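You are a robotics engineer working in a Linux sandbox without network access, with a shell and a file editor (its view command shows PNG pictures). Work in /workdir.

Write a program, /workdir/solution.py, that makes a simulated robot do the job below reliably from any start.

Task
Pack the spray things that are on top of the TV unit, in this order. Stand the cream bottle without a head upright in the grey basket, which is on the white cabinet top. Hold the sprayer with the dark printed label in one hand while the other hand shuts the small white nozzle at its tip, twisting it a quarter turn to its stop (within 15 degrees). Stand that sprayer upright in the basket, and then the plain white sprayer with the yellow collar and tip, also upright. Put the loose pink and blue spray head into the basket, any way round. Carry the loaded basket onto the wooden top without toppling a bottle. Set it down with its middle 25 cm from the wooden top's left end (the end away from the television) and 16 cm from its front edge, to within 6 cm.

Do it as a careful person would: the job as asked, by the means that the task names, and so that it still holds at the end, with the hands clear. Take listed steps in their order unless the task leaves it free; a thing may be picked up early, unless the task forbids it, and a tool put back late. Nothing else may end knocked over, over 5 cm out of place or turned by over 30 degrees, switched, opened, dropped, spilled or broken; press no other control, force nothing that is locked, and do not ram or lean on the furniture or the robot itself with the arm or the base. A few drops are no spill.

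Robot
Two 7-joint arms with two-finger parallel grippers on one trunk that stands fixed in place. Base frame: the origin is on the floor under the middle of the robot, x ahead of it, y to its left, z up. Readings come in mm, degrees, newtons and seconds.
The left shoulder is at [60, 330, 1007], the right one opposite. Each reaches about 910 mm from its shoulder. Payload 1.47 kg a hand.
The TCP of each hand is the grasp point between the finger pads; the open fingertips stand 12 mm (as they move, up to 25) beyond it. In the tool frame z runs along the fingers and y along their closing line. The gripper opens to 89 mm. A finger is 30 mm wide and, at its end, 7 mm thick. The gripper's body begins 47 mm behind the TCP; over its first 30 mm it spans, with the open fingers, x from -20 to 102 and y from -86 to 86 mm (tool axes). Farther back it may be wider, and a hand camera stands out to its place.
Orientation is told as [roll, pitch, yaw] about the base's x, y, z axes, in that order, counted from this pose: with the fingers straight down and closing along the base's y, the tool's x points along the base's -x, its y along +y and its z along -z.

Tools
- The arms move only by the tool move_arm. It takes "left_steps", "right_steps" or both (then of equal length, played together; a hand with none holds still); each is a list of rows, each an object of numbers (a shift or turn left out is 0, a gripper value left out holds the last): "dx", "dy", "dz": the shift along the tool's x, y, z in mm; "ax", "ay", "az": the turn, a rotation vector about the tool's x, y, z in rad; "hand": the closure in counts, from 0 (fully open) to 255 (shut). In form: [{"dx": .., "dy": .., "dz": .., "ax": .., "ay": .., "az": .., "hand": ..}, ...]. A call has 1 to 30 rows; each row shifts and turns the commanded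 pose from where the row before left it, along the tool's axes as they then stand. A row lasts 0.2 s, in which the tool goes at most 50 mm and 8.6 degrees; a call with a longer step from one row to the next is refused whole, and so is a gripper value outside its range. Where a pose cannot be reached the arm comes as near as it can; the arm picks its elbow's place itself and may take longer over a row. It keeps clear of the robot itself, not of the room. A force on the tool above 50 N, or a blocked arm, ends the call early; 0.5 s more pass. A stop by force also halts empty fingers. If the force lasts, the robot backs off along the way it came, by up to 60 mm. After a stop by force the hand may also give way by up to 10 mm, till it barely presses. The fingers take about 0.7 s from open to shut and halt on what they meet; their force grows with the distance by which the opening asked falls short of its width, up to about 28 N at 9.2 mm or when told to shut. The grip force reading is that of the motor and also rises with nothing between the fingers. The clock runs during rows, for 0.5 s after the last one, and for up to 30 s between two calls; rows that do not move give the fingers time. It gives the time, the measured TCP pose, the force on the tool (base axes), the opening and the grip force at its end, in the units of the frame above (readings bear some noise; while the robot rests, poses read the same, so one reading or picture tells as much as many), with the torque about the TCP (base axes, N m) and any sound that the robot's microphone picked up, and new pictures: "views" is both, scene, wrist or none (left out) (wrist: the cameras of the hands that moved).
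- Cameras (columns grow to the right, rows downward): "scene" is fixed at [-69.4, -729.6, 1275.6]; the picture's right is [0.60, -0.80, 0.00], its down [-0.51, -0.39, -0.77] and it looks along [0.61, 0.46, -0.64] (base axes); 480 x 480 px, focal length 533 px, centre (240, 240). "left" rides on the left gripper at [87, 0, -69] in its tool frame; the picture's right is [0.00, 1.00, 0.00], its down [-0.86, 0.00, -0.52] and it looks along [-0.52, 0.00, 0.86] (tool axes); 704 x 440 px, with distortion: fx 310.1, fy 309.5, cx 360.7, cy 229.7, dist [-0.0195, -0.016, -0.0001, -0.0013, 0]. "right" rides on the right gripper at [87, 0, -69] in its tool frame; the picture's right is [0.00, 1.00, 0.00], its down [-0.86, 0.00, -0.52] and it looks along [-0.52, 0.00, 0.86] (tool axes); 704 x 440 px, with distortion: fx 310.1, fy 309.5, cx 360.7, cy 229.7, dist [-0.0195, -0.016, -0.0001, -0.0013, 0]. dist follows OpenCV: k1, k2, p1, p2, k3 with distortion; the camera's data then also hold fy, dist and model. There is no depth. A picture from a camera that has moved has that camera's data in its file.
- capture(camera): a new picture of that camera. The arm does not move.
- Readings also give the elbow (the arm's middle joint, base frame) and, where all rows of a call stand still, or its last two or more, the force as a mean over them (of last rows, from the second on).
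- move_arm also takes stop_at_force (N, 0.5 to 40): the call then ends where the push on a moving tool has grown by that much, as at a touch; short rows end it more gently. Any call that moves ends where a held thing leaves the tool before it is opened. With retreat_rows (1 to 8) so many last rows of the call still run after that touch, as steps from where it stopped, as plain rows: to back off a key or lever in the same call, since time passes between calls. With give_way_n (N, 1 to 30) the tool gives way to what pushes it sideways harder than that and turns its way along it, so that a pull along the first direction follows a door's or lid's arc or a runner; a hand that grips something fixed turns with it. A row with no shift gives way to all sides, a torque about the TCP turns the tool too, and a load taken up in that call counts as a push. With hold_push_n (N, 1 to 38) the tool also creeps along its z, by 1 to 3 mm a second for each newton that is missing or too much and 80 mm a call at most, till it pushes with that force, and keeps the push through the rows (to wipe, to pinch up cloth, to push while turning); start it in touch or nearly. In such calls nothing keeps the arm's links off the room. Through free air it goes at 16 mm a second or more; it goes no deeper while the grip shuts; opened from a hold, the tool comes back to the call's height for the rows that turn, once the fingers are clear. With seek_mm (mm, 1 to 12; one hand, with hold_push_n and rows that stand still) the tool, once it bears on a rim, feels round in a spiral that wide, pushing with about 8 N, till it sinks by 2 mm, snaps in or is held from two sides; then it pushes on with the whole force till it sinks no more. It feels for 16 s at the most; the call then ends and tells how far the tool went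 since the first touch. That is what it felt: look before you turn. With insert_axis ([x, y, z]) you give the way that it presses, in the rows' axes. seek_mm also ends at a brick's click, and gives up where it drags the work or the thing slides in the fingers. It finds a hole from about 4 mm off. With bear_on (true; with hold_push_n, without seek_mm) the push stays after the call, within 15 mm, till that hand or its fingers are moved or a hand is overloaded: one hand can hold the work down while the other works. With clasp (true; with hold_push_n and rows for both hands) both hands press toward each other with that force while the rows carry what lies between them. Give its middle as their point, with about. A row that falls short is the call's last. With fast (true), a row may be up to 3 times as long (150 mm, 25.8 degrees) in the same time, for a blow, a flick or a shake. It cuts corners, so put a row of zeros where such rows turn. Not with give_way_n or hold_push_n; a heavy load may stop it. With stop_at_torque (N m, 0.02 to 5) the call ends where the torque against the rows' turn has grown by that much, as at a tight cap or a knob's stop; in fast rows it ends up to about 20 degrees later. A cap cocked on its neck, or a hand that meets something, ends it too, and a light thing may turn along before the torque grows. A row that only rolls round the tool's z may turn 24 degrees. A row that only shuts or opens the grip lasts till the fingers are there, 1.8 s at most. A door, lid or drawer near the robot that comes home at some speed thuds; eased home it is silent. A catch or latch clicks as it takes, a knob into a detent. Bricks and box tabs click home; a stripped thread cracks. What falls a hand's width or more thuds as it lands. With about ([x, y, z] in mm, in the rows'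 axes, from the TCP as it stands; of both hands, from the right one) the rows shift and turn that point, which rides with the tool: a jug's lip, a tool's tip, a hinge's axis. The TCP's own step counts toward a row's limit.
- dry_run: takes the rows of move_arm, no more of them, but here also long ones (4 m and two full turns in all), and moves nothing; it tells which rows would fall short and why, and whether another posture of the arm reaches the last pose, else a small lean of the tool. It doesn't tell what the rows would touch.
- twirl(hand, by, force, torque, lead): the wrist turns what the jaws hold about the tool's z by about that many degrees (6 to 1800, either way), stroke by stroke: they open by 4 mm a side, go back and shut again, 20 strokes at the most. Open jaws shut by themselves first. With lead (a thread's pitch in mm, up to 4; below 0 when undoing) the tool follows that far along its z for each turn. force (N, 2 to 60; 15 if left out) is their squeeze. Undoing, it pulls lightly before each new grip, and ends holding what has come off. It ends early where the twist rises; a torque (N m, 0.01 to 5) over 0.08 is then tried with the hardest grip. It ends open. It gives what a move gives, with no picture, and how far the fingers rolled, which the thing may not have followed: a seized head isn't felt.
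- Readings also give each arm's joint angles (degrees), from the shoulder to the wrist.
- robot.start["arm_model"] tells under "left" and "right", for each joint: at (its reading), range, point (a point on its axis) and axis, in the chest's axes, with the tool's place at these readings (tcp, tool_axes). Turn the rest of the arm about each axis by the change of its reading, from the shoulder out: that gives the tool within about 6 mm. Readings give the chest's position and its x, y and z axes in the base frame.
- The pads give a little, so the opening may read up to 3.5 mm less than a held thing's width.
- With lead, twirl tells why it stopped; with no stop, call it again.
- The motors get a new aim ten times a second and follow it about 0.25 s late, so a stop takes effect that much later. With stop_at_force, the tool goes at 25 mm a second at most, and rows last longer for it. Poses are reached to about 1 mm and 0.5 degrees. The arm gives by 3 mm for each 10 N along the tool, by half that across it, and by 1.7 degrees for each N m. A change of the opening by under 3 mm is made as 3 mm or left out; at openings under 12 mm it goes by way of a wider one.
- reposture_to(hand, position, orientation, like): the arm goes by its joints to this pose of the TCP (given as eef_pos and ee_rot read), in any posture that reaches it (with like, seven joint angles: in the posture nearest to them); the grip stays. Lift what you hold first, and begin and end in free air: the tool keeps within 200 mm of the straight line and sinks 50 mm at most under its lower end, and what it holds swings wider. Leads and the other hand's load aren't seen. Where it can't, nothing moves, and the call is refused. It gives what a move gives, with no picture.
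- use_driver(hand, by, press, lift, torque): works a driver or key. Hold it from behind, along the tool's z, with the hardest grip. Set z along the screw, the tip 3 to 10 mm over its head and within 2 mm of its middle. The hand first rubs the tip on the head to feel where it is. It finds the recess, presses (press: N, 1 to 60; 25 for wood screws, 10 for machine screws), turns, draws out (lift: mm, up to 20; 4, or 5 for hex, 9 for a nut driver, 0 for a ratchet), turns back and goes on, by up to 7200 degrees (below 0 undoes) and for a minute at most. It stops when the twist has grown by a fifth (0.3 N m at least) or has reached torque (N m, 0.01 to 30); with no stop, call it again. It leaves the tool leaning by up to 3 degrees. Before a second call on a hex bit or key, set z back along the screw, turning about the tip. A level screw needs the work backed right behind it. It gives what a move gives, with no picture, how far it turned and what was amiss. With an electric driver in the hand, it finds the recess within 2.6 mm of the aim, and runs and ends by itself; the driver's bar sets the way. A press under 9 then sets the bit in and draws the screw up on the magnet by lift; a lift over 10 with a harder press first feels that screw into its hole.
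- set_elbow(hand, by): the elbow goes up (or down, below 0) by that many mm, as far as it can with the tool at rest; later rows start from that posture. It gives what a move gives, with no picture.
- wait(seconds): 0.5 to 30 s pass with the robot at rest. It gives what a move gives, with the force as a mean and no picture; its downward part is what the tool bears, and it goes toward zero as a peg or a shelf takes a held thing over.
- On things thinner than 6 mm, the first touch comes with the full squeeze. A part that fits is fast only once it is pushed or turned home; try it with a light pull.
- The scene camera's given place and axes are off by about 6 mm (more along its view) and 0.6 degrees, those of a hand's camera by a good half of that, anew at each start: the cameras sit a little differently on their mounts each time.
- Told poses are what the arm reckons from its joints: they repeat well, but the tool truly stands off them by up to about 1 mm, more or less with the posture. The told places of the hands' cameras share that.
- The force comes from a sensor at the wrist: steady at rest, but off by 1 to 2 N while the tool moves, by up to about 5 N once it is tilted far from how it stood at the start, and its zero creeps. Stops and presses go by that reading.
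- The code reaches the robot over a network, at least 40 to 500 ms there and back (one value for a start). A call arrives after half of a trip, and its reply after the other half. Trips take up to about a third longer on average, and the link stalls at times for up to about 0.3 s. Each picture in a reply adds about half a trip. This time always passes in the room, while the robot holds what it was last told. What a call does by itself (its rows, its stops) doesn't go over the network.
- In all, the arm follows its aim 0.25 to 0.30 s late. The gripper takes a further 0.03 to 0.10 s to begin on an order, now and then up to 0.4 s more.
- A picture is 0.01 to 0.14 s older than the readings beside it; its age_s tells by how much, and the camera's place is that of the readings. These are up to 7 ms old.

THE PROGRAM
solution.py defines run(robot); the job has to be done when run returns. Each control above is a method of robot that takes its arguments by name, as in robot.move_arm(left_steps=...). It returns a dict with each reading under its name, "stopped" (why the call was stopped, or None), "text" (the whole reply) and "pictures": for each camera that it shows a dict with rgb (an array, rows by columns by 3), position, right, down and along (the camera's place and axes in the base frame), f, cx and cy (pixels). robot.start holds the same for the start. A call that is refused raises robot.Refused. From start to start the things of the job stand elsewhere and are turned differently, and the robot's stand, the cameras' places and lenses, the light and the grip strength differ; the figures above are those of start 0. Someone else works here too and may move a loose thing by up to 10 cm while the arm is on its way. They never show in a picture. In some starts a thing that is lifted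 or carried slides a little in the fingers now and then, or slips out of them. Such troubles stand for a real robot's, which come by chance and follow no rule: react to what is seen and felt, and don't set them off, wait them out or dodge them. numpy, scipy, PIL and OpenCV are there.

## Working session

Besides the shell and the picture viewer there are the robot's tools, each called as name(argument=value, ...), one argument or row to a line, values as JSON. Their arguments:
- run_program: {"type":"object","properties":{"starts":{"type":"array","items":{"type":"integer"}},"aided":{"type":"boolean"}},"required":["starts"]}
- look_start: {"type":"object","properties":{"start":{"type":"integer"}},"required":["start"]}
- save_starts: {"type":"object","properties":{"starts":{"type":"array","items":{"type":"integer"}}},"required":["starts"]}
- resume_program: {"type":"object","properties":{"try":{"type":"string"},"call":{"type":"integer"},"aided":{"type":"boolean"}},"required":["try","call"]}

Start 0 reads:
time: 0.0
left_eef_pos: [628.8, 122.3, 835.2]
left_ee_rot: [0.0, 0.0, 0.0]
left_contact_force: [0.0, 0.0, 0.0]
left_moment: [0.0, 0.0, 0.0]
left_opening: 88.9
left_grasp_force: 0.1
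left_joint angles: [-3.8, 37.8, 30.1, 91.4, -21.6, 56.7, -146.9]
left_elbow: [276.9, 318.0, 1211.2]
right_eef_pos: [318.7, -227.7, 902.3]
right_ee_rot: [0.1, -0.1, 0.0]
right_contact_force: [0.0, 0.0, 0.0]
right_moment: [0.0, 0.0, 0.0]
right_opening: 88.9
right_grasp_force: 0.2
right_joint angles: [56.6, -41.5, -34.1, 158.0, -25.2, 60.7, -137.3]
right_elbow: [-4.9, -481.1, 1255.2]
chest position: [-0.1, 0.1, 1007.0]
chest axes: [[1.0, -0.0002, 0.0], [0.0002, 1.0, 0.0], [0.0, 0.0, 1.0]]
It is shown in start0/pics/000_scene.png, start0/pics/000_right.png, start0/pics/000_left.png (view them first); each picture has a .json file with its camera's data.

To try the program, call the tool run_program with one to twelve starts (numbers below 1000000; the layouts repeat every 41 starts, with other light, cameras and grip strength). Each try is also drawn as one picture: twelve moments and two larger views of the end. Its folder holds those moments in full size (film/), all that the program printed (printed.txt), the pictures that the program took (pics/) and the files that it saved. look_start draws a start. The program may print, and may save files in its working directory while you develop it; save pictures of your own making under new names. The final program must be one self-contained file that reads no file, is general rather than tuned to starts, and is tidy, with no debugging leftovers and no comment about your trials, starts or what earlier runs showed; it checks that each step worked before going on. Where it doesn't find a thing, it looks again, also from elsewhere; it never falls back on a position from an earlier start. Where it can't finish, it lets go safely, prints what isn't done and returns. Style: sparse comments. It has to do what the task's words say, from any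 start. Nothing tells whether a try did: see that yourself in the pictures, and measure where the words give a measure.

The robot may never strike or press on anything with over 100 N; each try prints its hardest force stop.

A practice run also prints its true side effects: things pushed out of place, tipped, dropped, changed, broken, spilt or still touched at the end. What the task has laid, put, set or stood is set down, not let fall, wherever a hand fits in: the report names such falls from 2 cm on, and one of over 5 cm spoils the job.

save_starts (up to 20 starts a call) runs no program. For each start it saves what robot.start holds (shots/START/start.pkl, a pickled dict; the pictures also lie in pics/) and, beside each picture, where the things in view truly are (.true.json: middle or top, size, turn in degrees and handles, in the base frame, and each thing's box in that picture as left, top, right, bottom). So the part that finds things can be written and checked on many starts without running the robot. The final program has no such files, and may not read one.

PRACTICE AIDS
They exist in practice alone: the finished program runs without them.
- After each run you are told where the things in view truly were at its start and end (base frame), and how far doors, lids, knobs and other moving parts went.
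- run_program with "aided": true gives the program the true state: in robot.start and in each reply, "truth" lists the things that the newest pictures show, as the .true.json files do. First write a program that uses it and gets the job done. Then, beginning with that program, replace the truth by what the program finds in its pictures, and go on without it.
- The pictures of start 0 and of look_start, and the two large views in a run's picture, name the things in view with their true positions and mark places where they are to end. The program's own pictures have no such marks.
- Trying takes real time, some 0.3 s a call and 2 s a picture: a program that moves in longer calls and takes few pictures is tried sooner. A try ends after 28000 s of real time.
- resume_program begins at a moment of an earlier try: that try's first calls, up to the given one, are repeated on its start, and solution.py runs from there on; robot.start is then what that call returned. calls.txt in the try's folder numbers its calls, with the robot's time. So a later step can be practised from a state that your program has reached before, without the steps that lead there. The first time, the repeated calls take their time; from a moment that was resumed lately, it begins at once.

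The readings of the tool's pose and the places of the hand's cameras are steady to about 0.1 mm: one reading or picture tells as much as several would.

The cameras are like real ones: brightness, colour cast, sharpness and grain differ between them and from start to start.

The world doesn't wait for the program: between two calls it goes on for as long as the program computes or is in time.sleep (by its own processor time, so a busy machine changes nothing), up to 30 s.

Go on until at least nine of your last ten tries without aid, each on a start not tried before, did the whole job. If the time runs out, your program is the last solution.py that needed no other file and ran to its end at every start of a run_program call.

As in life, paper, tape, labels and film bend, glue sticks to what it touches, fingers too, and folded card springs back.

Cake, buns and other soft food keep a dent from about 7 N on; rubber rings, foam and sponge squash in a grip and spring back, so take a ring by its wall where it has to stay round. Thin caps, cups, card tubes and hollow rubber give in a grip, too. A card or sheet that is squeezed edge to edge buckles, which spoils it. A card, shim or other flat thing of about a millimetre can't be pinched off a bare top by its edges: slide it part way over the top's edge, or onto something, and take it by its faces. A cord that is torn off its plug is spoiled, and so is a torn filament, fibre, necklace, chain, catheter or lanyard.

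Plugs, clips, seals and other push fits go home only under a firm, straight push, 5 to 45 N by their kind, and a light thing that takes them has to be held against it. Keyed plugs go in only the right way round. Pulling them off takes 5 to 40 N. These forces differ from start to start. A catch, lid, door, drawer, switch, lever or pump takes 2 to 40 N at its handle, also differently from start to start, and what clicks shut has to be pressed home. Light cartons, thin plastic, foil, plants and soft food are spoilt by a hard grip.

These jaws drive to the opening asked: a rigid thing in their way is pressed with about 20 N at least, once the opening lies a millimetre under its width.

```bash
cd /workdir; ls -laR . | head -50; cat start0/pics/*.json | head -150; nproc; free -g; python3 -c "import sys; print(sys.version)"; pip list 2>/dev/null
```

```text
.:
total 16
drwxr-xr-x  4 agent agent 4096 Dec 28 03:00 .
drwxr-xr-x 22 root  root  4096 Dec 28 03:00 ..
drwxr-xr-x  2 agent agent 4096 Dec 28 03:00 pics
drwxr-xr-x  3 agent agent 4096 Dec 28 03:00 start0

./pics:
total 8
drwxr-xr-x 2 agent agent 4096 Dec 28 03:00 .
drwxr-xr-x 4 agent agent 4096 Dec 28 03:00 ..

./start0:
total 12
drwxr-xr-x 3 agent agent 4096 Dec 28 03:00 .
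drwxr-xr-x 4 agent agent 4096 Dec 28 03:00 ..
drwxr-xr-x 2 agent agent 4096 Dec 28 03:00 pics

./start0/pics:
total 1048
drwxr-xr-x 2 agent agent   4096 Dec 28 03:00 .
drwxr-xr-x 3 agent agent   4096 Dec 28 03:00 ..
-rw-r--r-- 1 agent agent    270 Jan  1  1970 000_left.json
-rw-r--r-- 1 agent agent 348219 Jan  1  1970 000_left.png
-rw-r--r-- 1 agent agent    271 Jan  1  1970 000_right.json
-rw-r--r-- 1 agent agent 370372 Jan  1  1970 000_right.png
-rw-r--r-- 1 agent agent    196 Jan  1  1970 000_scene.json
-rw-r--r-- 1 agent agent 327033 Jan  1  1970 000_scene.png
{"position": [542.7, 123.3, 905.3], "right": [0.0009, 1.0, 0.0017], "down": [0.8557, -0.0016, 0.5174], "along": [0.5174, 0.001, -0.8557], "f": 310.1, "cx": 360.7, "cy": 229.7, "fy": 309.5, "dist": [-0.0195, -0.016, -0.0001, -0.0013, 0], "model": "radial", "age_s": 0.03}{"position": [232.0, -227.4, 972.0], "right": [-0.0, 1.0, 0.0021], "down": [0.8549, -0.0011, 0.5187], "along": [0.5187, 0.0019, -0.8549], "f": 310.1, "cx": 360.7, "cy": 229.7, "fy": 309.5, "dist": [-0.0195, -0.016, -0.0001, -0.0013, 0], "model": "radial", "age_s": 0.042}{"position": [-69.4, -729.6, 1275.6], "right": [0.5996, -0.8003, 0.0], "down": [-0.5143, -0.3853, -0.7662], "along": [0.6132, 0.4594, -0.6427], "f": 532.8, "cx": 240.0, "cy": 240.0, "age_s": 0.05}2
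               total        used        free      shared  buff/cache   available
Mem:               3           0           3           0           0           3
Swap:              0           0           0
3.13.15 (main, Aug  5 2026, 12:25:43) [GCC 15.3.0]
```

View /workdir/start0/pics/000_scene.png

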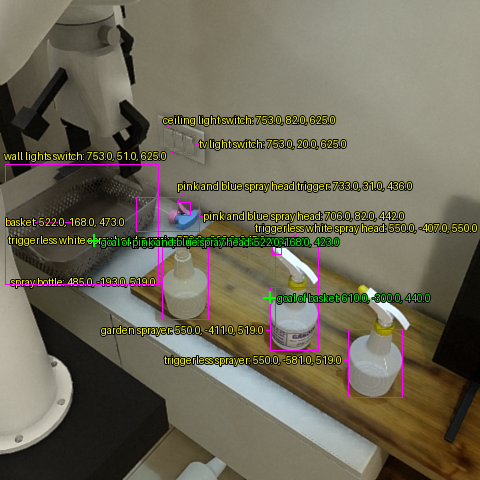

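View /workdir/start0/pics/000_right.png

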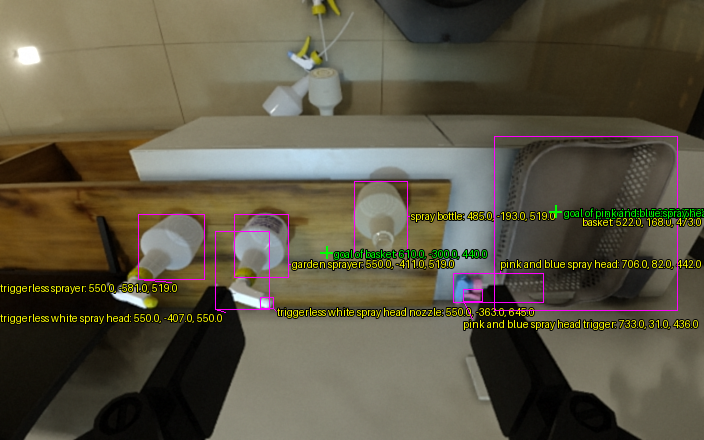

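View /workdir/start0/pics/000_left.png

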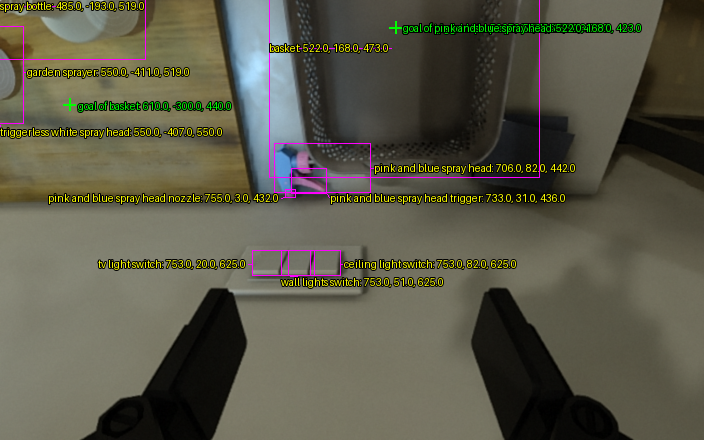

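save_starts(
  starts=[0,1,2,3,4,5,6,7,8,9,10,11,12,13,14,15,16,17,18,19],
)

```text
shots/0: start.pkl, pics/000_scene.true.json, pics/000_right.true.json, pics/000_left.true.json
shots/1: start.pkl, pics/000_scene.true.json, pics/000_right.true.json, pics/000_left.true.json
shots/2: start.pkl, pics/000_scene.true.json, pics/000_right.true.json, pics/000_left.true.json
shots/3: start.pkl, pics/000_scene.true.json, pics/000_right.true.json, pics/000_left.true.json
shots/4: start.pkl, pics/000_scene.true.json, pics/000_right.true.json, pics/000_left.true.json
shots/5: start.pkl, pics/000_scene.true.json, pics/000_right.true.json, pics/000_left.true.json
shots/6: start.pkl, pics/000_scene.true.json, pics/000_right.true.json, pics/000_left.true.json
shots/7: start.pkl, pics/000_scene.true.json, pics/000_right.true.json, pics/000_left.true.json
shots/8: start.pkl, pics/000_scene.true.json, pics/000_right.true.json, pics/000_left.true.json
shots/9: start.pkl, pics/000_scene.true.json, pics/000_right.true.json, pics/000_left.true.json
shots/10: start.pkl, pics/000_scene.true.json, pics/000_right.true.json, pics/000_left.true.json
shots/11: start.pkl, pics/000_scene.true.json, pics/000_right.true.json, pics/000_left.true.json
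shots/12: start.pkl, pics/000_scene.true.json, pics/000_right.true.json, pics/000_left.true.json
shots/13: start.pkl, pics/000_scene.true.json, pics/000_right.true.json, pics/000_left.true.json
shots/14: start.pkl, pics/000_scene.true.json, pics/000_right.true.json, pics/000_left.true.json
shots/15: start.pkl, pics/000_scene.true.json, pics/000_right.true.json, pics/000_left.true.json
shots/16: start.pkl, pics/000_scene.true.json, pics/000_right.true.json, pics/000_left.true.json
shots/17: start.pkl, pics/000_scene.true.json, pics/000_right.true.json, pics/000_left.true.json
shots/18: start.pkl, pics/000_scene.true.json, pics/000_right.true.json, pics/000_left.true.json
shots/19: start.pkl, pics/000_scene.true.json, pics/000_right.true.json, pics/000_left.true.json
```

```bash
cd /workdir; ls -R shots | head -30; python3 -c "
import numpy, scipy, cv2, PIL; print(numpy.__version__, scipy.__version__, cv2.__version__, PIL.__version__)"; python3 -c "import matplotlib" ; python3 -c "import torch"; python3 -c "import sklearn"; python3 -c "import skimage"; which gcc g++ cc
```

```text
shots:
0
1
10
11
12
13
14
15
16
17
18
19
2
3
4
5
6
7
8
9

shots/0:
pics
start.pkl

shots/0/pics:
000_left.json
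000_left.png
000_left.true.json
2.3.5 1.16.1 4.12.0 12.3.0Traceback (most recent call last):
  File "<string>", line 1, in <module>
    import matplotlib
ModuleNotFoundError: No module named 'matplotlib'
Traceback (most recent call last):
  File "<string>", line 1, in <module>
    import torch
ModuleNotFoundError: No module named 'torch'
Traceback (most recent call last):
  File "<string>", line 1, in <module>
    import sklearn
ModuleNotFoundError: No module named 'sklearn'
Traceback (most recent call last):
  File "<string>", line 1, in <module>
    import skimage
ModuleNotFoundError: No module named 'skimage'
which: no gcc in (/usr/local/sbin:/usr/local/bin:/usr/sbin:/usr/bin:/sbin:/bin)
which: no g++ in (/usr/local/sbin:/usr/local/bin:/usr/sbin:/usr/bin:/sbin:/bin)
which: no cc in (/usr/local/sbin:/usr/local/bin:/usr/sbin:/usr/bin:/sbin:/bin)
```

```bash
cd /workdir; cat shots/0/pics/000_scene.true.json; echo; echo; cat shots/0/pics/000_right.true.json; echo; python3 -c "
import pickle
d=pickle.load(open('shots/0/start.pkl','rb'))
for k,v in d.items():
    if k=='pictures':
        for c,p in v.items(): print(c,{a:(b if a!='rgb' else b.shape) for a,b in p.items()})
    else: print(k,':',v)
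"
```

```text
{"time_s": 0.0, "things": [{"name": "spray bottle", "centre": [485.0, -193.0, 519.0], "size": [91.0, 91.0, 155.0], "yaw": 3.0, "tilt": 0, "foot_top_z": [442.0, 597.0], "box": [162, 247, 208, 319]}, {"name": "grey basket", "top": [522.0, 168.0, 423.0], "size": [276.0, 192.0], "yaw": 3.0}, {"name": "garden sprayer", "centre": [550.0, -411.0, 519.0], "size": [91.0, 91.0, 155.0], "yaw": -90.0, "tilt": 0, "foot_top_z": [442.0, 597.0], "box": [270, 287, 318, 350]}, {"name": "triggerless white spray head nozzle", "centre": [550.0, -363.0, 645.0], "handles": [[550.0, -362.0, 645.0]], "moves": "turns", "axis": [0.0, 0.93, 0.37], "pivot": [550.0, -368.0, 643.0], "now": 90.0, "shut_open": [0.0, 90.0], "box": [272, 244, 281, 254]}, {"name": "triggerless sprayer", "centre": [550.0, -581.0, 519.0], "size": [91.0, 91.0, 155.0], "yaw": -90.0, "tilt": 0, "foot_top_z": [442.0, 597.0], "box": [348, 329, 402, 397]}, {"name": "pink and blue spray head", "centre": [706.0, 82.0, 442.0], "size": [75.0, 33.0, 189.0], "yaw": -176.0, "tilt": 96, "foot_top_z": [414.0, 470.0], "box": [136, 197, 199, 231]}, {"name": "basket", "centre": [522.0, 168.0, 473.0], "size": [333.0, 248.0, 107.0], "yaw": 3.0, "tilt": 0, "foot_top_z": [420.0, 527.0], "handles": [[357.0, 160.0, 520.0], [687.0, 176.0, 520.0]], "box": [5, 164, 158, 284]}, {"name": "wooden tv unit top", "top": [610.0, -340.0, 442.0], "size": [540.0, 280.0], "yaw": -90.0}, {"name": "ceiling light switch", "centre": [753.0, 82.0, 625.0], "moves": "turns", "axis": [0.0, -1.0, 0.0], "pivot": [756.0, 82.0, 626.0], "now": 6.0, "shut_open": [-6.0, 6.0], "box": [163, 127, 175, 147]}, {"name": "wall lights switch", "centre": [753.0, 51.0, 625.0], "moves": "turns", "axis": [0.0, -1.0, 0.0], "pivot": [756.0, 51.0, 626.0], "now": 6.0, "shut_open":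 [-6.0, 6.0], "box": [173, 131, 185, 151]}, {"name": "tv light switch", "centre": [753.0, 20.0, 625.0], "moves": "turns", "axis": [0.0, -1.0, 0.0], "pivot": [756.0, 20.0, 626.0], "now": 6.0, "shut_open": [-6.0, 6.0], "box": [183, 135, 195, 155]}, {"name": "triggerless white spray head", "centre": [550.0, -407.0, 550.0], "size": [82.0, 33.0, 199.0], "yaw": -90.0, "tilt": 0, "foot_top_z": [450.0, 649.0], "box": [275, 247, 318, 333]}, {"name": "pink and blue spray head trigger", "centre": [733.0, 31.0, 436.0], "handles": [[742.0, 45.0, 437.0]], "moves": "turns", "axis": [0.03, -0.11, 0.99], "pivot": [732.0, 6.0, 433.0], "now": -0.0, "shut_open": [0.0, 20.0], "box": [177, 202, 190, 215]}, {"name": "pink and blue spray head nozzle", "centre": [755.0, 3.0, 432.0], "handles": [[755.0, 3.0, 432.0]], "moves": "turns", "axis": [1.0, 0.06, -0.02], "pivot": [749.0, 3.0, 432.0], "now": 90.0, "shut_open": [0.0, 90.0]}]}

{"time_s": 0.0, "things": [{"name": "spray bottle", "centre": [485.0, -193.0, 519.0], "size": [91.0, 91.0, 155.0], "yaw": 3.0, "tilt": 0, "foot_top_z": [442.0, 597.0], "box": [354, 181, 407, 253]}, {"name": "grey basket", "top": [522.0, 168.0, 423.0], "size": [276.0, 192.0], "yaw": 3.0}, {"name": "garden sprayer", "centre": [550.0, -411.0, 519.0], "size": [91.0, 91.0, 155.0], "yaw": -90.0, "tilt": 0, "foot_top_z": [442.0, 597.0], "box": [234, 214, 288, 277]}, {"name": "triggerless white spray head nozzle", "centre": [550.0, -363.0, 645.0], "handles": [[550.0, -362.0, 645.0]], "moves": "turns", "axis": [0.0, 0.93, 0.37], "pivot": [550.0, -368.0, 643.0], "now": 90.0, "shut_open": [0.0, 90.0], "box": [260, 297, 273, 308]}, {"name": "triggerless sprayer", "centre": [550.0, -581.0, 519.0], "size": [91.0, 91.0, 155.0], "yaw": -90.0, "tilt": 0, "foot_top_z": [442.0, 597.0],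 "box": [138, 214, 204, 279]}, {"name": "pink and blue spray head", "centre": [706.0, 82.0, 442.0], "size": [75.0, 33.0, 189.0], "yaw": -176.0, "tilt": 96, "foot_top_z": [414.0, 470.0], "box": [453, 273, 543, 302]}, {"name": "basket", "centre": [522.0, 168.0, 473.0], "size": [333.0, 248.0, 107.0], "yaw": 3.0, "tilt": 0, "foot_top_z": [420.0, 527.0], "handles": [[357.0, 160.0, 520.0], [687.0, 176.0, 520.0]], "box": [494, 136, 677, 310]}, {"name": "wooden tv unit top", "top": [610.0, -340.0, 442.0], "size": [540.0, 280.0], "yaw": -90.0}, {"name": "ceiling light switch", "centre": [753.0, 82.0, 625.0], "moves": "turns", "axis": [0.0, -1.0, 0.0], "pivot": [756.0, 82.0, 626.0], "now": 6.0, "shut_open": [-6.0, 6.0]}, {"name": "wall lights switch", "centre": [753.0, 51.0, 625.0], "moves": "turns", "axis": [0.0, -1.0, 0.0], "pivot": [756.0, 51.0, 626.0], "now": 6.0, "shut_open": [-6.0, 6.0]}, {"name": "tv light switch", "centre": [753.0, 20.0, 625.0], "moves": "turns", "axis": [0.0, -1.0, 0.0], "pivot": [756.0, 20.0, 626.0], "now": 6.0, "shut_open": [-6.0, 6.0]}, {"name": "triggerless white spray head", "centre": [550.0, -407.0, 550.0], "size": [82.0, 33.0, 199.0], "yaw": -90.0, "tilt": 0, "foot_top_z": [450.0, 649.0], "box": [215, 231, 269, 309]}, {"name": "pink and blue spray head trigger", "centre": [733.0, 31.0, 436.0], "handles": [[742.0, 45.0, 437.0]], "moves": "turns", "axis": [0.03, -0.11, 0.99], "pivot": [732.0, 6.0, 433.0], "now": -0.0, "shut_open": [0.0, 20.0], "box": [463, 289, 482, 301]}, {"name": "pink and blue spray head nozzle", "centre": [755.0, 3.0, 432.0], "handles": [[755.0, 3.0, 432.0]], "moves": "turns", "axis": [1.0, 0.06, -0.02], "pivot": [749.0, 3.0, 432.0], "now": 90.0, "shut_open": [0.0, 90.0]}]}
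stopped : None
text : time: 0.0
left_eef_pos: [628.8, 122.3, 835.2]
left_ee_rot: [0.0, 0.0, 0.0]
left_contact_force: [0.0, 0.0, 0.0]
left_moment: [0.0, 0.0, 0.0]
left_opening: 88.9
left_grasp_force: 0.1
left_joint angles: [-3.8, 37.8, 30.1, 91.4, -21.6, 56.7, -146.9]
left_elbow: [276.9, 318.0, 1211.2]
right_eef_pos: [318.7, -227.7, 902.3]
right_ee_rot: [0.1, -0.1, 0.0]
right_contact_force: [0.0, 0.0, 0.0]
right_moment: [0.0, 0.0, 0.0]
right_opening: 88.9
right_grasp_force: 0.2
right_joint angles: [56.6, -41.5, -34.1, 158.0, -25.2, 60.7, -137.3]
right_elbow: [-4.9, -481.1, 1255.2]
chest position: [-0.1, 0.1, 1007.0]
chest axes: [[1.0, -0.0002, 0.0], [0.0002, 1.0, 0.0], [0.0, 0.0, 1.0]]
time : 0.0
left_eef_pos : [628.8, 122.3, 835.2]
left_ee_rot : [0.0, 0.0, 0.0]
left_contact_force : [0.0, 0.0, 0.0]
left_moment : [0.0, 0.0, 0.0]
left_opening : 88.9
left_grasp_force : 0.1
left_joint angles : [-3.8, 37.8, 30.1, 91.4, -21.6, 56.7, -146.9]
left_elbow : [276.9, 318.0, 1211.2]
right_eef_pos : [318.7, -227.7, 902.3]
right_ee_rot : [0.1, -0.1, 0.0]
right_contact_force : [0.0, 0.0, 0.0]
right_moment : [0.0, 0.0, 0.0]
right_opening : 88.9
right_grasp_force : 0.2
right_joint angles : [56.6, -41.5, -34.1, 158.0, -25.2, 60.7, -137.3]
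right_elbow : [-4.9, -481.1, 1255.2]
chest position : [-0.1, 0.1, 1007.0]
chest axes : [[1.0, -0.0002, 0.0], [0.0002, 1.0, 0.0], [0.0, 0.0, 1.0]]
scene {'position': array([ -69.4, -729.6, 1275.6]), 'right': array([ 0.5996, -0.8003,  0.    ]), 'down': array([-0.5143, -0.3853, -0.7662]), 'along': array([ 0.6132,  0.4594, -0.6427]), 'f': 532.8, 'cx': 240.0, 'cy': 240.0, 'age_s': 0.05, 'rgb': (480, 480, 3)}
right {'position': array([ 232. , -227.4,  972. ]), 'right': array([-0.    ,  1.    ,  0.0021]), 'down': array([ 0.8549, -0.0011,  0.5187]), 'along': array([ 0.5187,  0.0019, -0.8549]), 'f': 310.1, 'cx': 360.7, 'cy': 229.7, 'fy': 309.5, 'dist': array([-0.0195, -0.016 , -0.0001, -0.0013,  0.    ]), 'model': 'radial', 'age_s': 0.042, 'rgb': (440, 704, 3)}
left {'position': array([542.7, 123.3, 905.3]), 'right': array([9.0e-04, 1.0e+00, 1.7e-03]), 'down': array([ 0.8557, -0.0016,  0.5174]), 'along': array([ 0.5174,  0.001 , -0.8557]), 'f': 310.1, 'cx': 360.7, 'cy': 229.7, 'fy': 309.5, 'dist': array([-0.0195, -0.016 , -0.0001, -0.0013,  0.    ]), 'model': 'radial', 'age_s': 0.03, 'rgb': (440, 704, 3)}
arm_model : {'left': {'at': [-3.79, 37.83, 30.11, 91.42, -21.6, 56.66, -146.92], 'range': [[-175.0, 175.0], [-116.0, 118.0], [-175.0, 175.0], [-3.0, 181.0], [-175.0, 175.0], [-95.0, 178.0], [-175.0, 175.0]], 'point': [[60.0, 330.0, 0.0], [60.0, 330.0, 0.0], [239.3, 341.9, 231.4], [276.8, 318.0, 203.6], [565.2, 163.9, 75.4], [565.2, 163.9, 75.4], [628.8, 122.4, -21.7]], 'axis': [[0.0, 0.0, -1.0], [-0.0661, 0.9978, 0.0], [-0.612, -0.0405, -0.7898], [0.3382, 0.8893, -0.3077], [-0.6995, 0.4563, 0.55], [0.5463, 0.8376, -0.0003], [0.0006, -0.0001, 1.0]], 'slides': [False, False, False, False, False, False, False], 'tcp': [628.7, 122.4, -171.5], 'tool_axes': [[-1.0, 0.0005, 0.0006], [0.0005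, 1.0, 0.0001], [-0.0006, 0.0001, -1.0]]}, 'right': {'at': [56.61, -41.52, -34.06, 158.03, -25.19, 60.66, -137.31], 'range': [[-175.0, 175.0], [-116.0, 118.0], [-175.0, 175.0], [-3.0, 181.0], [-175.0, 175.0], [-95.0, 178.0], [-175.0, 175.0]], 'point': [[60.0, -330.0, 0.0], [60.0, -330.0, 0.0], [-46.9, -492.1, 219.4], [-4.4, -481.1, 248.2], [262.7, -279.5, 142.0], [262.7, -279.5, 142.0], [318.7, -227.9, 45.1]], 'axis': [[0.0, 0.0, 1.0], [-0.8349, 0.5504, 0.0], [-0.3648, -0.5534, 0.7488], [-0.4608, 0.8061, 0.3713], [0.6411, 0.5916, -0.4889], [-0.6782, 0.7349, 0.0], [0.001, 0.0009, -1.0]], 'slides': [False, False, False, False, False, False, False], 'tcp': [318.8, -227.7, -104.7], 'tool_axes': [[-1.0, -0.0002, -0.001], [-0.0002, 1.0, 0.0009], [0.001, 0.0009, -1.0]]}}
```

```bash
cd /workdir; mkdir -p tmp; python3 -c "
from PIL import Image
for cam,(w,h) in [('scene',(480,480)),('right',(704,440)),('left',(704,440))]:
    nc=4 if cam=='scene' else 3
    for part in range(2):
        ids=list(range(part*12,min(20,part*12+12)))
        im=Image.new('RGB',(w*nc,h*((len(ids)+nc-1)//nc)))
        for k,i in enumerate(ids):
            im.paste(Image.open(f'shots/{i}/pics/000_{cam}.png'),((k%nc)*w,(k//nc)*h))
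        im.save(f'tmp/m_{cam}_{part}.png')
"
```

```text
(no output)
```

View /workdir/tmp/m_scene_0.png

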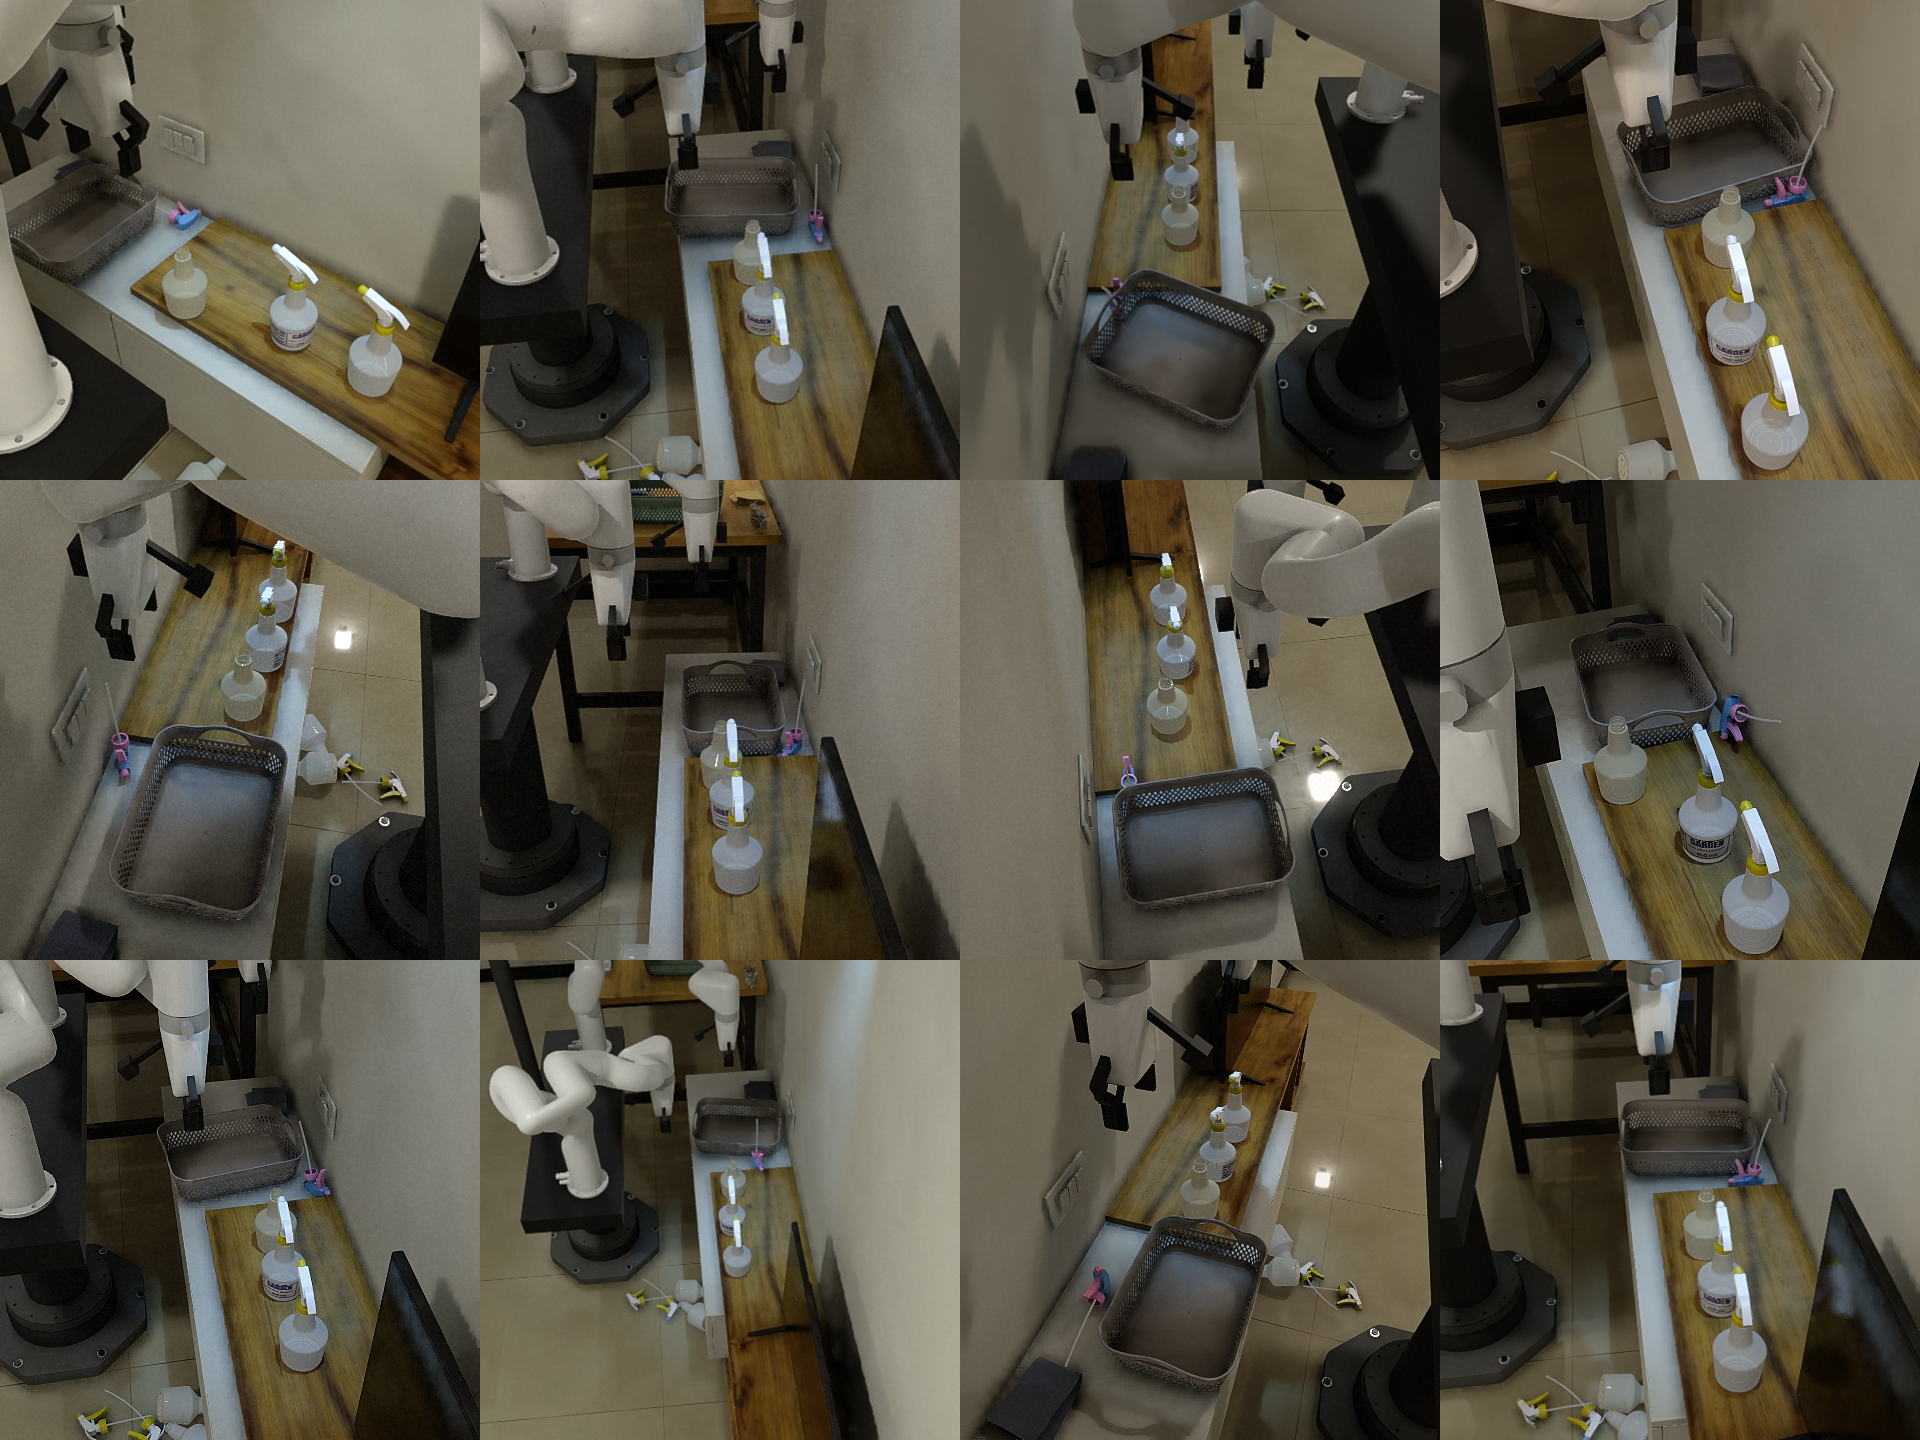

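save_starts(
  starts=[20,21,22,23,24,25,26,27,28,29,30,31,32,33,34,35,36,37,38,39],
)

```text
shots/20: start.pkl, pics/000_scene.true.json, pics/000_right.true.json, pics/000_left.true.json
shots/21: start.pkl, pics/000_scene.true.json, pics/000_right.true.json, pics/000_left.true.json
shots/22: start.pkl, pics/000_scene.true.json, pics/000_right.true.json, pics/000_left.true.json
shots/23: start.pkl, pics/000_scene.true.json, pics/000_right.true.json, pics/000_left.true.json
shots/24: start.pkl, pics/000_scene.true.json, pics/000_right.true.json, pics/000_left.true.json
shots/25: start.pkl, pics/000_scene.true.json, pics/000_right.true.json, pics/000_left.true.json
shots/26: start.pkl, pics/000_scene.true.json, pics/000_right.true.json, pics/000_left.true.json
shots/27: start.pkl, pics/000_scene.true.json, pics/000_right.true.json, pics/000_left.true.json
shots/28: start.pkl, pics/000_scene.true.json, pics/000_right.true.json, pics/000_left.true.json
shots/29: start.pkl, pics/000_scene.true.json, pics/000_right.true.json, pics/000_left.true.json
shots/30: start.pkl, pics/000_scene.true.json, pics/000_right.true.json, pics/000_left.true.json
shots/31: start.pkl, pics/000_scene.true.json, pics/000_right.true.json, pics/000_left.true.json
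shots/32: start.pkl, pics/000_scene.true.json, pics/000_right.true.json, pics/000_left.true.json
shots/33: start.pkl, pics/000_scene.true.json, pics/000_right.true.json, pics/000_left.true.json
shots/34: start.pkl, pics/000_scene.true.json, pics/000_right.true.json, pics/000_left.true.json
shots/35: start.pkl, pics/000_scene.true.json, pics/000_right.true.json, pics/000_left.true.json
shots/36: start.pkl, pics/000_scene.true.json, pics/000_right.true.json, pics/000_left.true.json
shots/37: start.pkl, pics/000_scene.true.json, pics/000_right.true.json, pics/000_left.true.json
shots/38: start.pkl, pics/000_scene.true.json, pics/000_right.true.json, pics/000_left.true.json
shots/39: start.pkl, pics/000_scene.true.json, pics/000_right.true.json, pics/000_left.true.json
```

```bash
cd /workdir; cat > tmp/tab.py <<'E'
import json,pickle,glob,sys
import numpy as np
def truth(i):
    T={}
    for c in ['scene','left','right']:
        for t in json.load(open(f'shots/{i}/pics/000_{c}.true.json'))['things']:
            T[t['name']]=t
    return T
if __name__=='__main__':
  names=set()
  for i in range(40):
    T=truth(i); names|=set(T)
    d=pickle.load(open(f'shots/{i}/start.pkl','rb'))
    def f(n,k='centre'):
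        t=T.get(n)
        if not t: return '   --   '
        return '(%d,%d,%d)y%d'%(*t[k],t.get('yaw',0))
    h=T.get('pink and blue spray head',{})
    print(i,'W',f('wooden tv unit top','top'),'B',f('basket'),'cr',f('spray bottle'),'G',f('garden sprayer'),'T',f('triggerless sprayer'),'H',f('pink and blue spray head'),'t',h.get('tilt'),h.get('foot_top_z'),'sw',T.get('wall lights switch',{}).get('centre'))
  print(names)
E
python3 tmp/tab.py
```

```text
0 W (610,-340,442)y-90 B (522,168,473)y3 cr (485,-193,519)y3 G (550,-411,519)y-90 T (550,-581,519)y-90 H (706,82,442)y-176 t 96 [414.0, 470.0] sw [753.0, 51.0, 625.0]
1 W (560,-340,442)y-90 B (488,143,473)y173 cr (500,-117,519)y-90 G (500,-267,519)y-90 T (500,-437,519)y-90 H (684,40,513)y92 t 174 [415.0, 611.0] sw [703.0, 51.0, 625.0]
2 W (560,-340,442)y-90 B (491,114,473)y155 cr (500,-223,519)y-90 G (500,-373,519)y-90 T (500,-543,519)y-90 H (636,11,514)y89 t 163 [412.0, 615.0] sw [703.0, 51.0, 625.0]
3 W (560,-390,442)y-90 B (536,30,473)y-173 cr (498,-185,519)y91 G (452,-370,519)y-90 T (452,-540,519)y-90 H (665,-85,513)y4 t 174 [415.0, 611.0] sw [703.0, 1.0, 625.0]
4 W (560,-340,442)y-90 B (485,117,473)y90 cr (471,-172,519)y93 G (448,-320,519)y-90 T (448,-490,519)y-90 H (686,-18,513)y-69 t 174 [415.0, 611.0] sw [703.0, 52.0, 625.0]
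5 W (610,-390,442)y-90 B (570,61,473)y-90 cr (534,-203,519)y-3 G (550,-327,519)y-90 T (550,-497,519)y-90 H (719,-58,513)y55 t 174 [415.0, 611.0] sw [753.0, 1.0, 625.0]
6 W (610,-340,442)y-90 B (553,92,473)y-178 cr (587,-220,519)y1 G (550,-371,519)y-90 T (550,-541,519)y-90 H (686,-49,535)y92 t 174 [437.0, 633.0] sw [753.0, 51.0, 625.0]
7 W (560,-390,442)y-90 B (567,54,473)y-95 cr (453,-200,519)y-176 G (544,-370,519)y-90 T (544,-540,519)y-90 H (699,-193,520)y45 t 114 [444.0, 596.0] sw [703.0, 1.0, 625.0]
8 W (560,-390,442)y-90 B (488,63,473)y8 cr (543,-243,519)y91 G (533,-370,519)y-90 T (533,-540,519)y-90 H (670,-47,514)y119 t 163 [412.0, 615.0] sw [703.0, 2.0, 625.0]
9 W (610,-340,442)y-90 B (574,135,473)y-10 cr (529,-160,519)y-177 G (509,-320,519)y-90 T (509,-490,519)y-90 H (636,-10,525)y105 t 165 [423.0, 626.0] sw [753.0, 51.0, 625.0]
10 W (660,-340,442)y-90 B (543,122,473)y89 cr (600,-134,519)y-90 G (600,-284,519)y-90 T (600,-454,519)y-90 H (729,209,451)y-90 t 85 [404.0, 497.0] sw [803.0, 51.0, 625.0]
11 W (660,-340,442)y-90 B (606,125,473)y-6 cr (593,-263,519)y88 G (600,-419,519)y-90 T (600,-589,519)y-90 H (747,-28,513)y-1 t 174 [415.0, 611.0] sw [803.0, 51.0, 625.0]
12 W (610,-340,442)y-90 B (523,161,473)y-4 cr (547,-157,519)y-5 G (550,-271,519)y-90 T (550,-441,519)y-90 H (698,6,513)y-162 t 174 [415.0, 611.0] sw [753.0, 51.0, 625.0]
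13 W (660,-290,442)y-90 B (623,177,473)y-16 cr (600,-212,519)y-90 G (600,-362,519)y-90 T (600,-532,519)y-90 H (755,49,519)y34 t 152 [417.0, 620.0] sw [803.0, 101.0, 625.0]
14 W (610,-340,442)y-90 B (531,121,473)y-169 cr (524,-105,519)y95 G (484,-320,519)y-90 T (484,-490,519)y-90 H (691,-13,493)y81 t 131 [411.0, 576.0] sw [753.0, 52.0, 625.0]
15 W (610,-340,442)y-90 B (593,63,473)y4 cr (500,-184,519)y95 G (550,-374,519)y-90 T (550,-544,519)y-90 H (682,-93,535)y94 t 174 [437.0, 633.0] sw [753.0, 51.0, 625.0]
16 W (610,-340,442)y-90 B (570,110,473)y-90 cr (550,-115,519)y-90 G (550,-265,519)y-90 T (550,-435,519)y-90 H (716,30,513)y76 t 174 [415.0, 611.0] sw [753.0, 51.0, 625.0]
17 W (560,-340,442)y-90 B (468,71,473)y-3 cr (505,-194,519)y92 G (500,-398,519)y-90 T (500,-568,519)y-90 H (638,60,466)y102 t 96 [418.0, 513.0] sw [703.0, 51.0, 625.0]
18 W (610,-340,442)y-90 B (540,113,473)y-174 cr (589,-112,519)y-3 G (550,-279,519)y-90 T (550,-449,519)y-90 H (718,23,513)y67 t 174 [415.0, 611.0] sw [753.0, 51.0, 625.0]
19 W (560,-340,442)y-90 B (542,109,473)y-174 cr (542,-121,519)y89 G (500,-378,519)y-90 T (500,-548,519)y-90 H (659,-35,513)y-10 t 174 [415.0, 611.0] sw [703.0, 51.0, 625.0]
20 W (610,-340,442)y-90 B (570,111,473)y-90 cr (517,-170,519)y-90 G (517,-320,519)y-90 T (517,-490,519)y-90 H (728,-73,535)y-10 t 174 [437.0, 633.0] sw [753.0, 51.0, 625.0]
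21 W (610,-390,442)y-90 B (555,112,473)y-179 cr (523,-249,519)y88 G (496,-370,519)y-90 T (496,-540,519)y-90 H (625,-47,513)y90 t 174 [415.0, 611.0] sw [753.0, 1.0, 625.0]
22 W (560,-340,442)y-90 B (476,102,473)y-14 cr (470,-177,519)y-91 G (500,-378,519)y-90 T (500,-548,519)y-90 H (651,20,513)y59 t 174 [415.0, 611.0] sw [703.0, 51.0, 625.0]
23 W (560,-340,442)y-90 B (479,95,473)y6 cr (500,-135,519)y-90 G (500,-285,519)y-90 T (500,-455,519)y-90 H (673,-86,457)y6 t 106 [414.0, 501.0] sw [703.0, 51.0, 625.0]
24 W (560,-340,442)y-90 B (545,108,473)y-96 cr (483,-159,519)y179 G (455,-320,519)y-90 T (455,-490,519)y-90 H (561,-161,464)y-150 t 96 [436.0, 492.0] sw [703.0, 51.0, 625.0]
25 W (610,-340,442)y-90 B (536,107,473)y21 cr (490,-294,519)y-90 G (550,-417,519)y-90 T (550,-587,519)y-90 H (670,16,510)y53 t 152 [412.0, 609.0] sw [753.0, 51.0, 625.0]
26 W (660,-340,442)y-90 B (640,158,473)y1 cr (600,-131,519)y-90 G (600,-281,519)y-90 T (600,-451,519)y-90 H (731,16,513)y88 t 174 [415.0, 611.0] sw [803.0, 51.0, 625.0]
27 W (610,-340,442)y-90 B (586,104,473)y79 cr (550,-243,519)y-90 G (550,-393,519)y-90 T (550,-563,519)y-90 H (685,-57,511)y-152 t 129 [437.0, 585.0] sw [753.0, 52.0, 625.0]
28 W (610,-340,442)y-90 B (538,98,473)y149 cr (548,-187,519)y95 G (550,-398,519)y-90 T (550,-568,519)y-90 H (713,51,451)y-46 t 84 [401.0, 500.0] sw [753.0, 52.0, 625.0]
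29 W (560,-390,442)y-90 B (513,40,473)y-2 cr (448,-220,519)y-90 G (448,-370,519)y-90 T (448,-540,519)y-90 H (516,-151,487)y172 t 127 [414.0, 559.0] sw [703.0, 2.0, 625.0]
30 W (610,-340,442)y-90 B (527,104,473)y90 cr (519,-127,519)y94 G (512,-320,519)y-90 T (512,-490,519)y-90 H (710,6,513)y-17 t 174 [415.0, 611.0] sw [753.0, 51.0, 625.0]
31 W (560,-340,442)y-90 B (525,106,473)y17 cr (464,-170,519)y-90 G (464,-320,519)y-90 T (464,-490,519)y-90 H (639,-14,513)y-7 t 174 [415.0, 611.0] sw [703.0, 51.0, 625.0]
32 W (660,-340,442)y-90 B (550,115,473)y97 cr (600,-274,519)y-90 G (600,-424,519)y-90 T (600,-594,519)y-90 H (716,62,442)y-2 t 96 [414.0, 470.0] sw [803.0, 51.0, 625.0]
33 W (560,-390,442)y-90 B (433,249,473)y91 cr (505,-257,519)y5 G (535,-370,519)y-90 T (535,-540,519)y-90 H (659,106,451)y-88 t 85 [404.0, 497.0] sw [703.0, 1.0, 625.0]
34 W (610,-340,442)y-90 B (570,110,473)y-90 cr (593,-170,519)y-90 G (593,-320,519)y-90 T (593,-490,519)y-90 H (715,153,451)y-87 t 85 [404.0, 497.0] sw [753.0, 51.0, 625.0]
35 W (560,-340,442)y-90 B (519,111,473)y-90 cr (500,-119,519)y-90 G (500,-269,519)y-90 T (500,-439,519)y-90 H (651,-35,513)y179 t 174 [415.0, 611.0] sw [703.0, 52.0, 625.0]
36 W (560,-340,442)y-90 B (520,111,473)y-90 cr (500,-219,519)y-90 G (500,-369,519)y-90 T (500,-539,519)y-90 H (649,-34,533)y92 t 167 [432.0, 634.0] sw [703.0, 52.0, 625.0]
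37 W (660,-290,442)y-90 B (590,191,473)y10 cr (632,-247,519)y-2 G (600,-368,519)y-90 T (600,-538,519)y-90 H (747,87,513)y68 t 174 [415.0, 611.0] sw [803.0, 101.0, 625.0]
38 W (610,-340,442)y-90 B (570,111,473)y-90 cr (550,-138,519)y-90 G (550,-288,519)y-90 T (550,-458,519)y-90 H (724,-102,486)y4 t 126 [413.0, 558.0] sw [753.0, 51.0, 625.0]
39 W (660,-290,442)y-90 B (602,126,473)y169 cr (646,-103,519)y3 G (600,-363,519)y-90 T (600,-533,519)y-90 H (736,-34,535)y129 t 174 [437.0, 633.0] sw [803.0, 101.0, 625.0]
{'triggerless sprayer', 'triggerless yellow-tipped spray head nozzle', 'pink and blue spray head', 'pink and blue spray head nozzle', 'pink and blue spray head trigger', 'tv light switch', 'wall lights switch', 'garden sprayer', 'wooden tv unit top', 'triggerless yellow-tipped spray head', 'grey basket', 'ceiling light switch', 'spray bottle', 'triggerless white spray head nozzle', 'triggerless white spray head', 'basket'}
```

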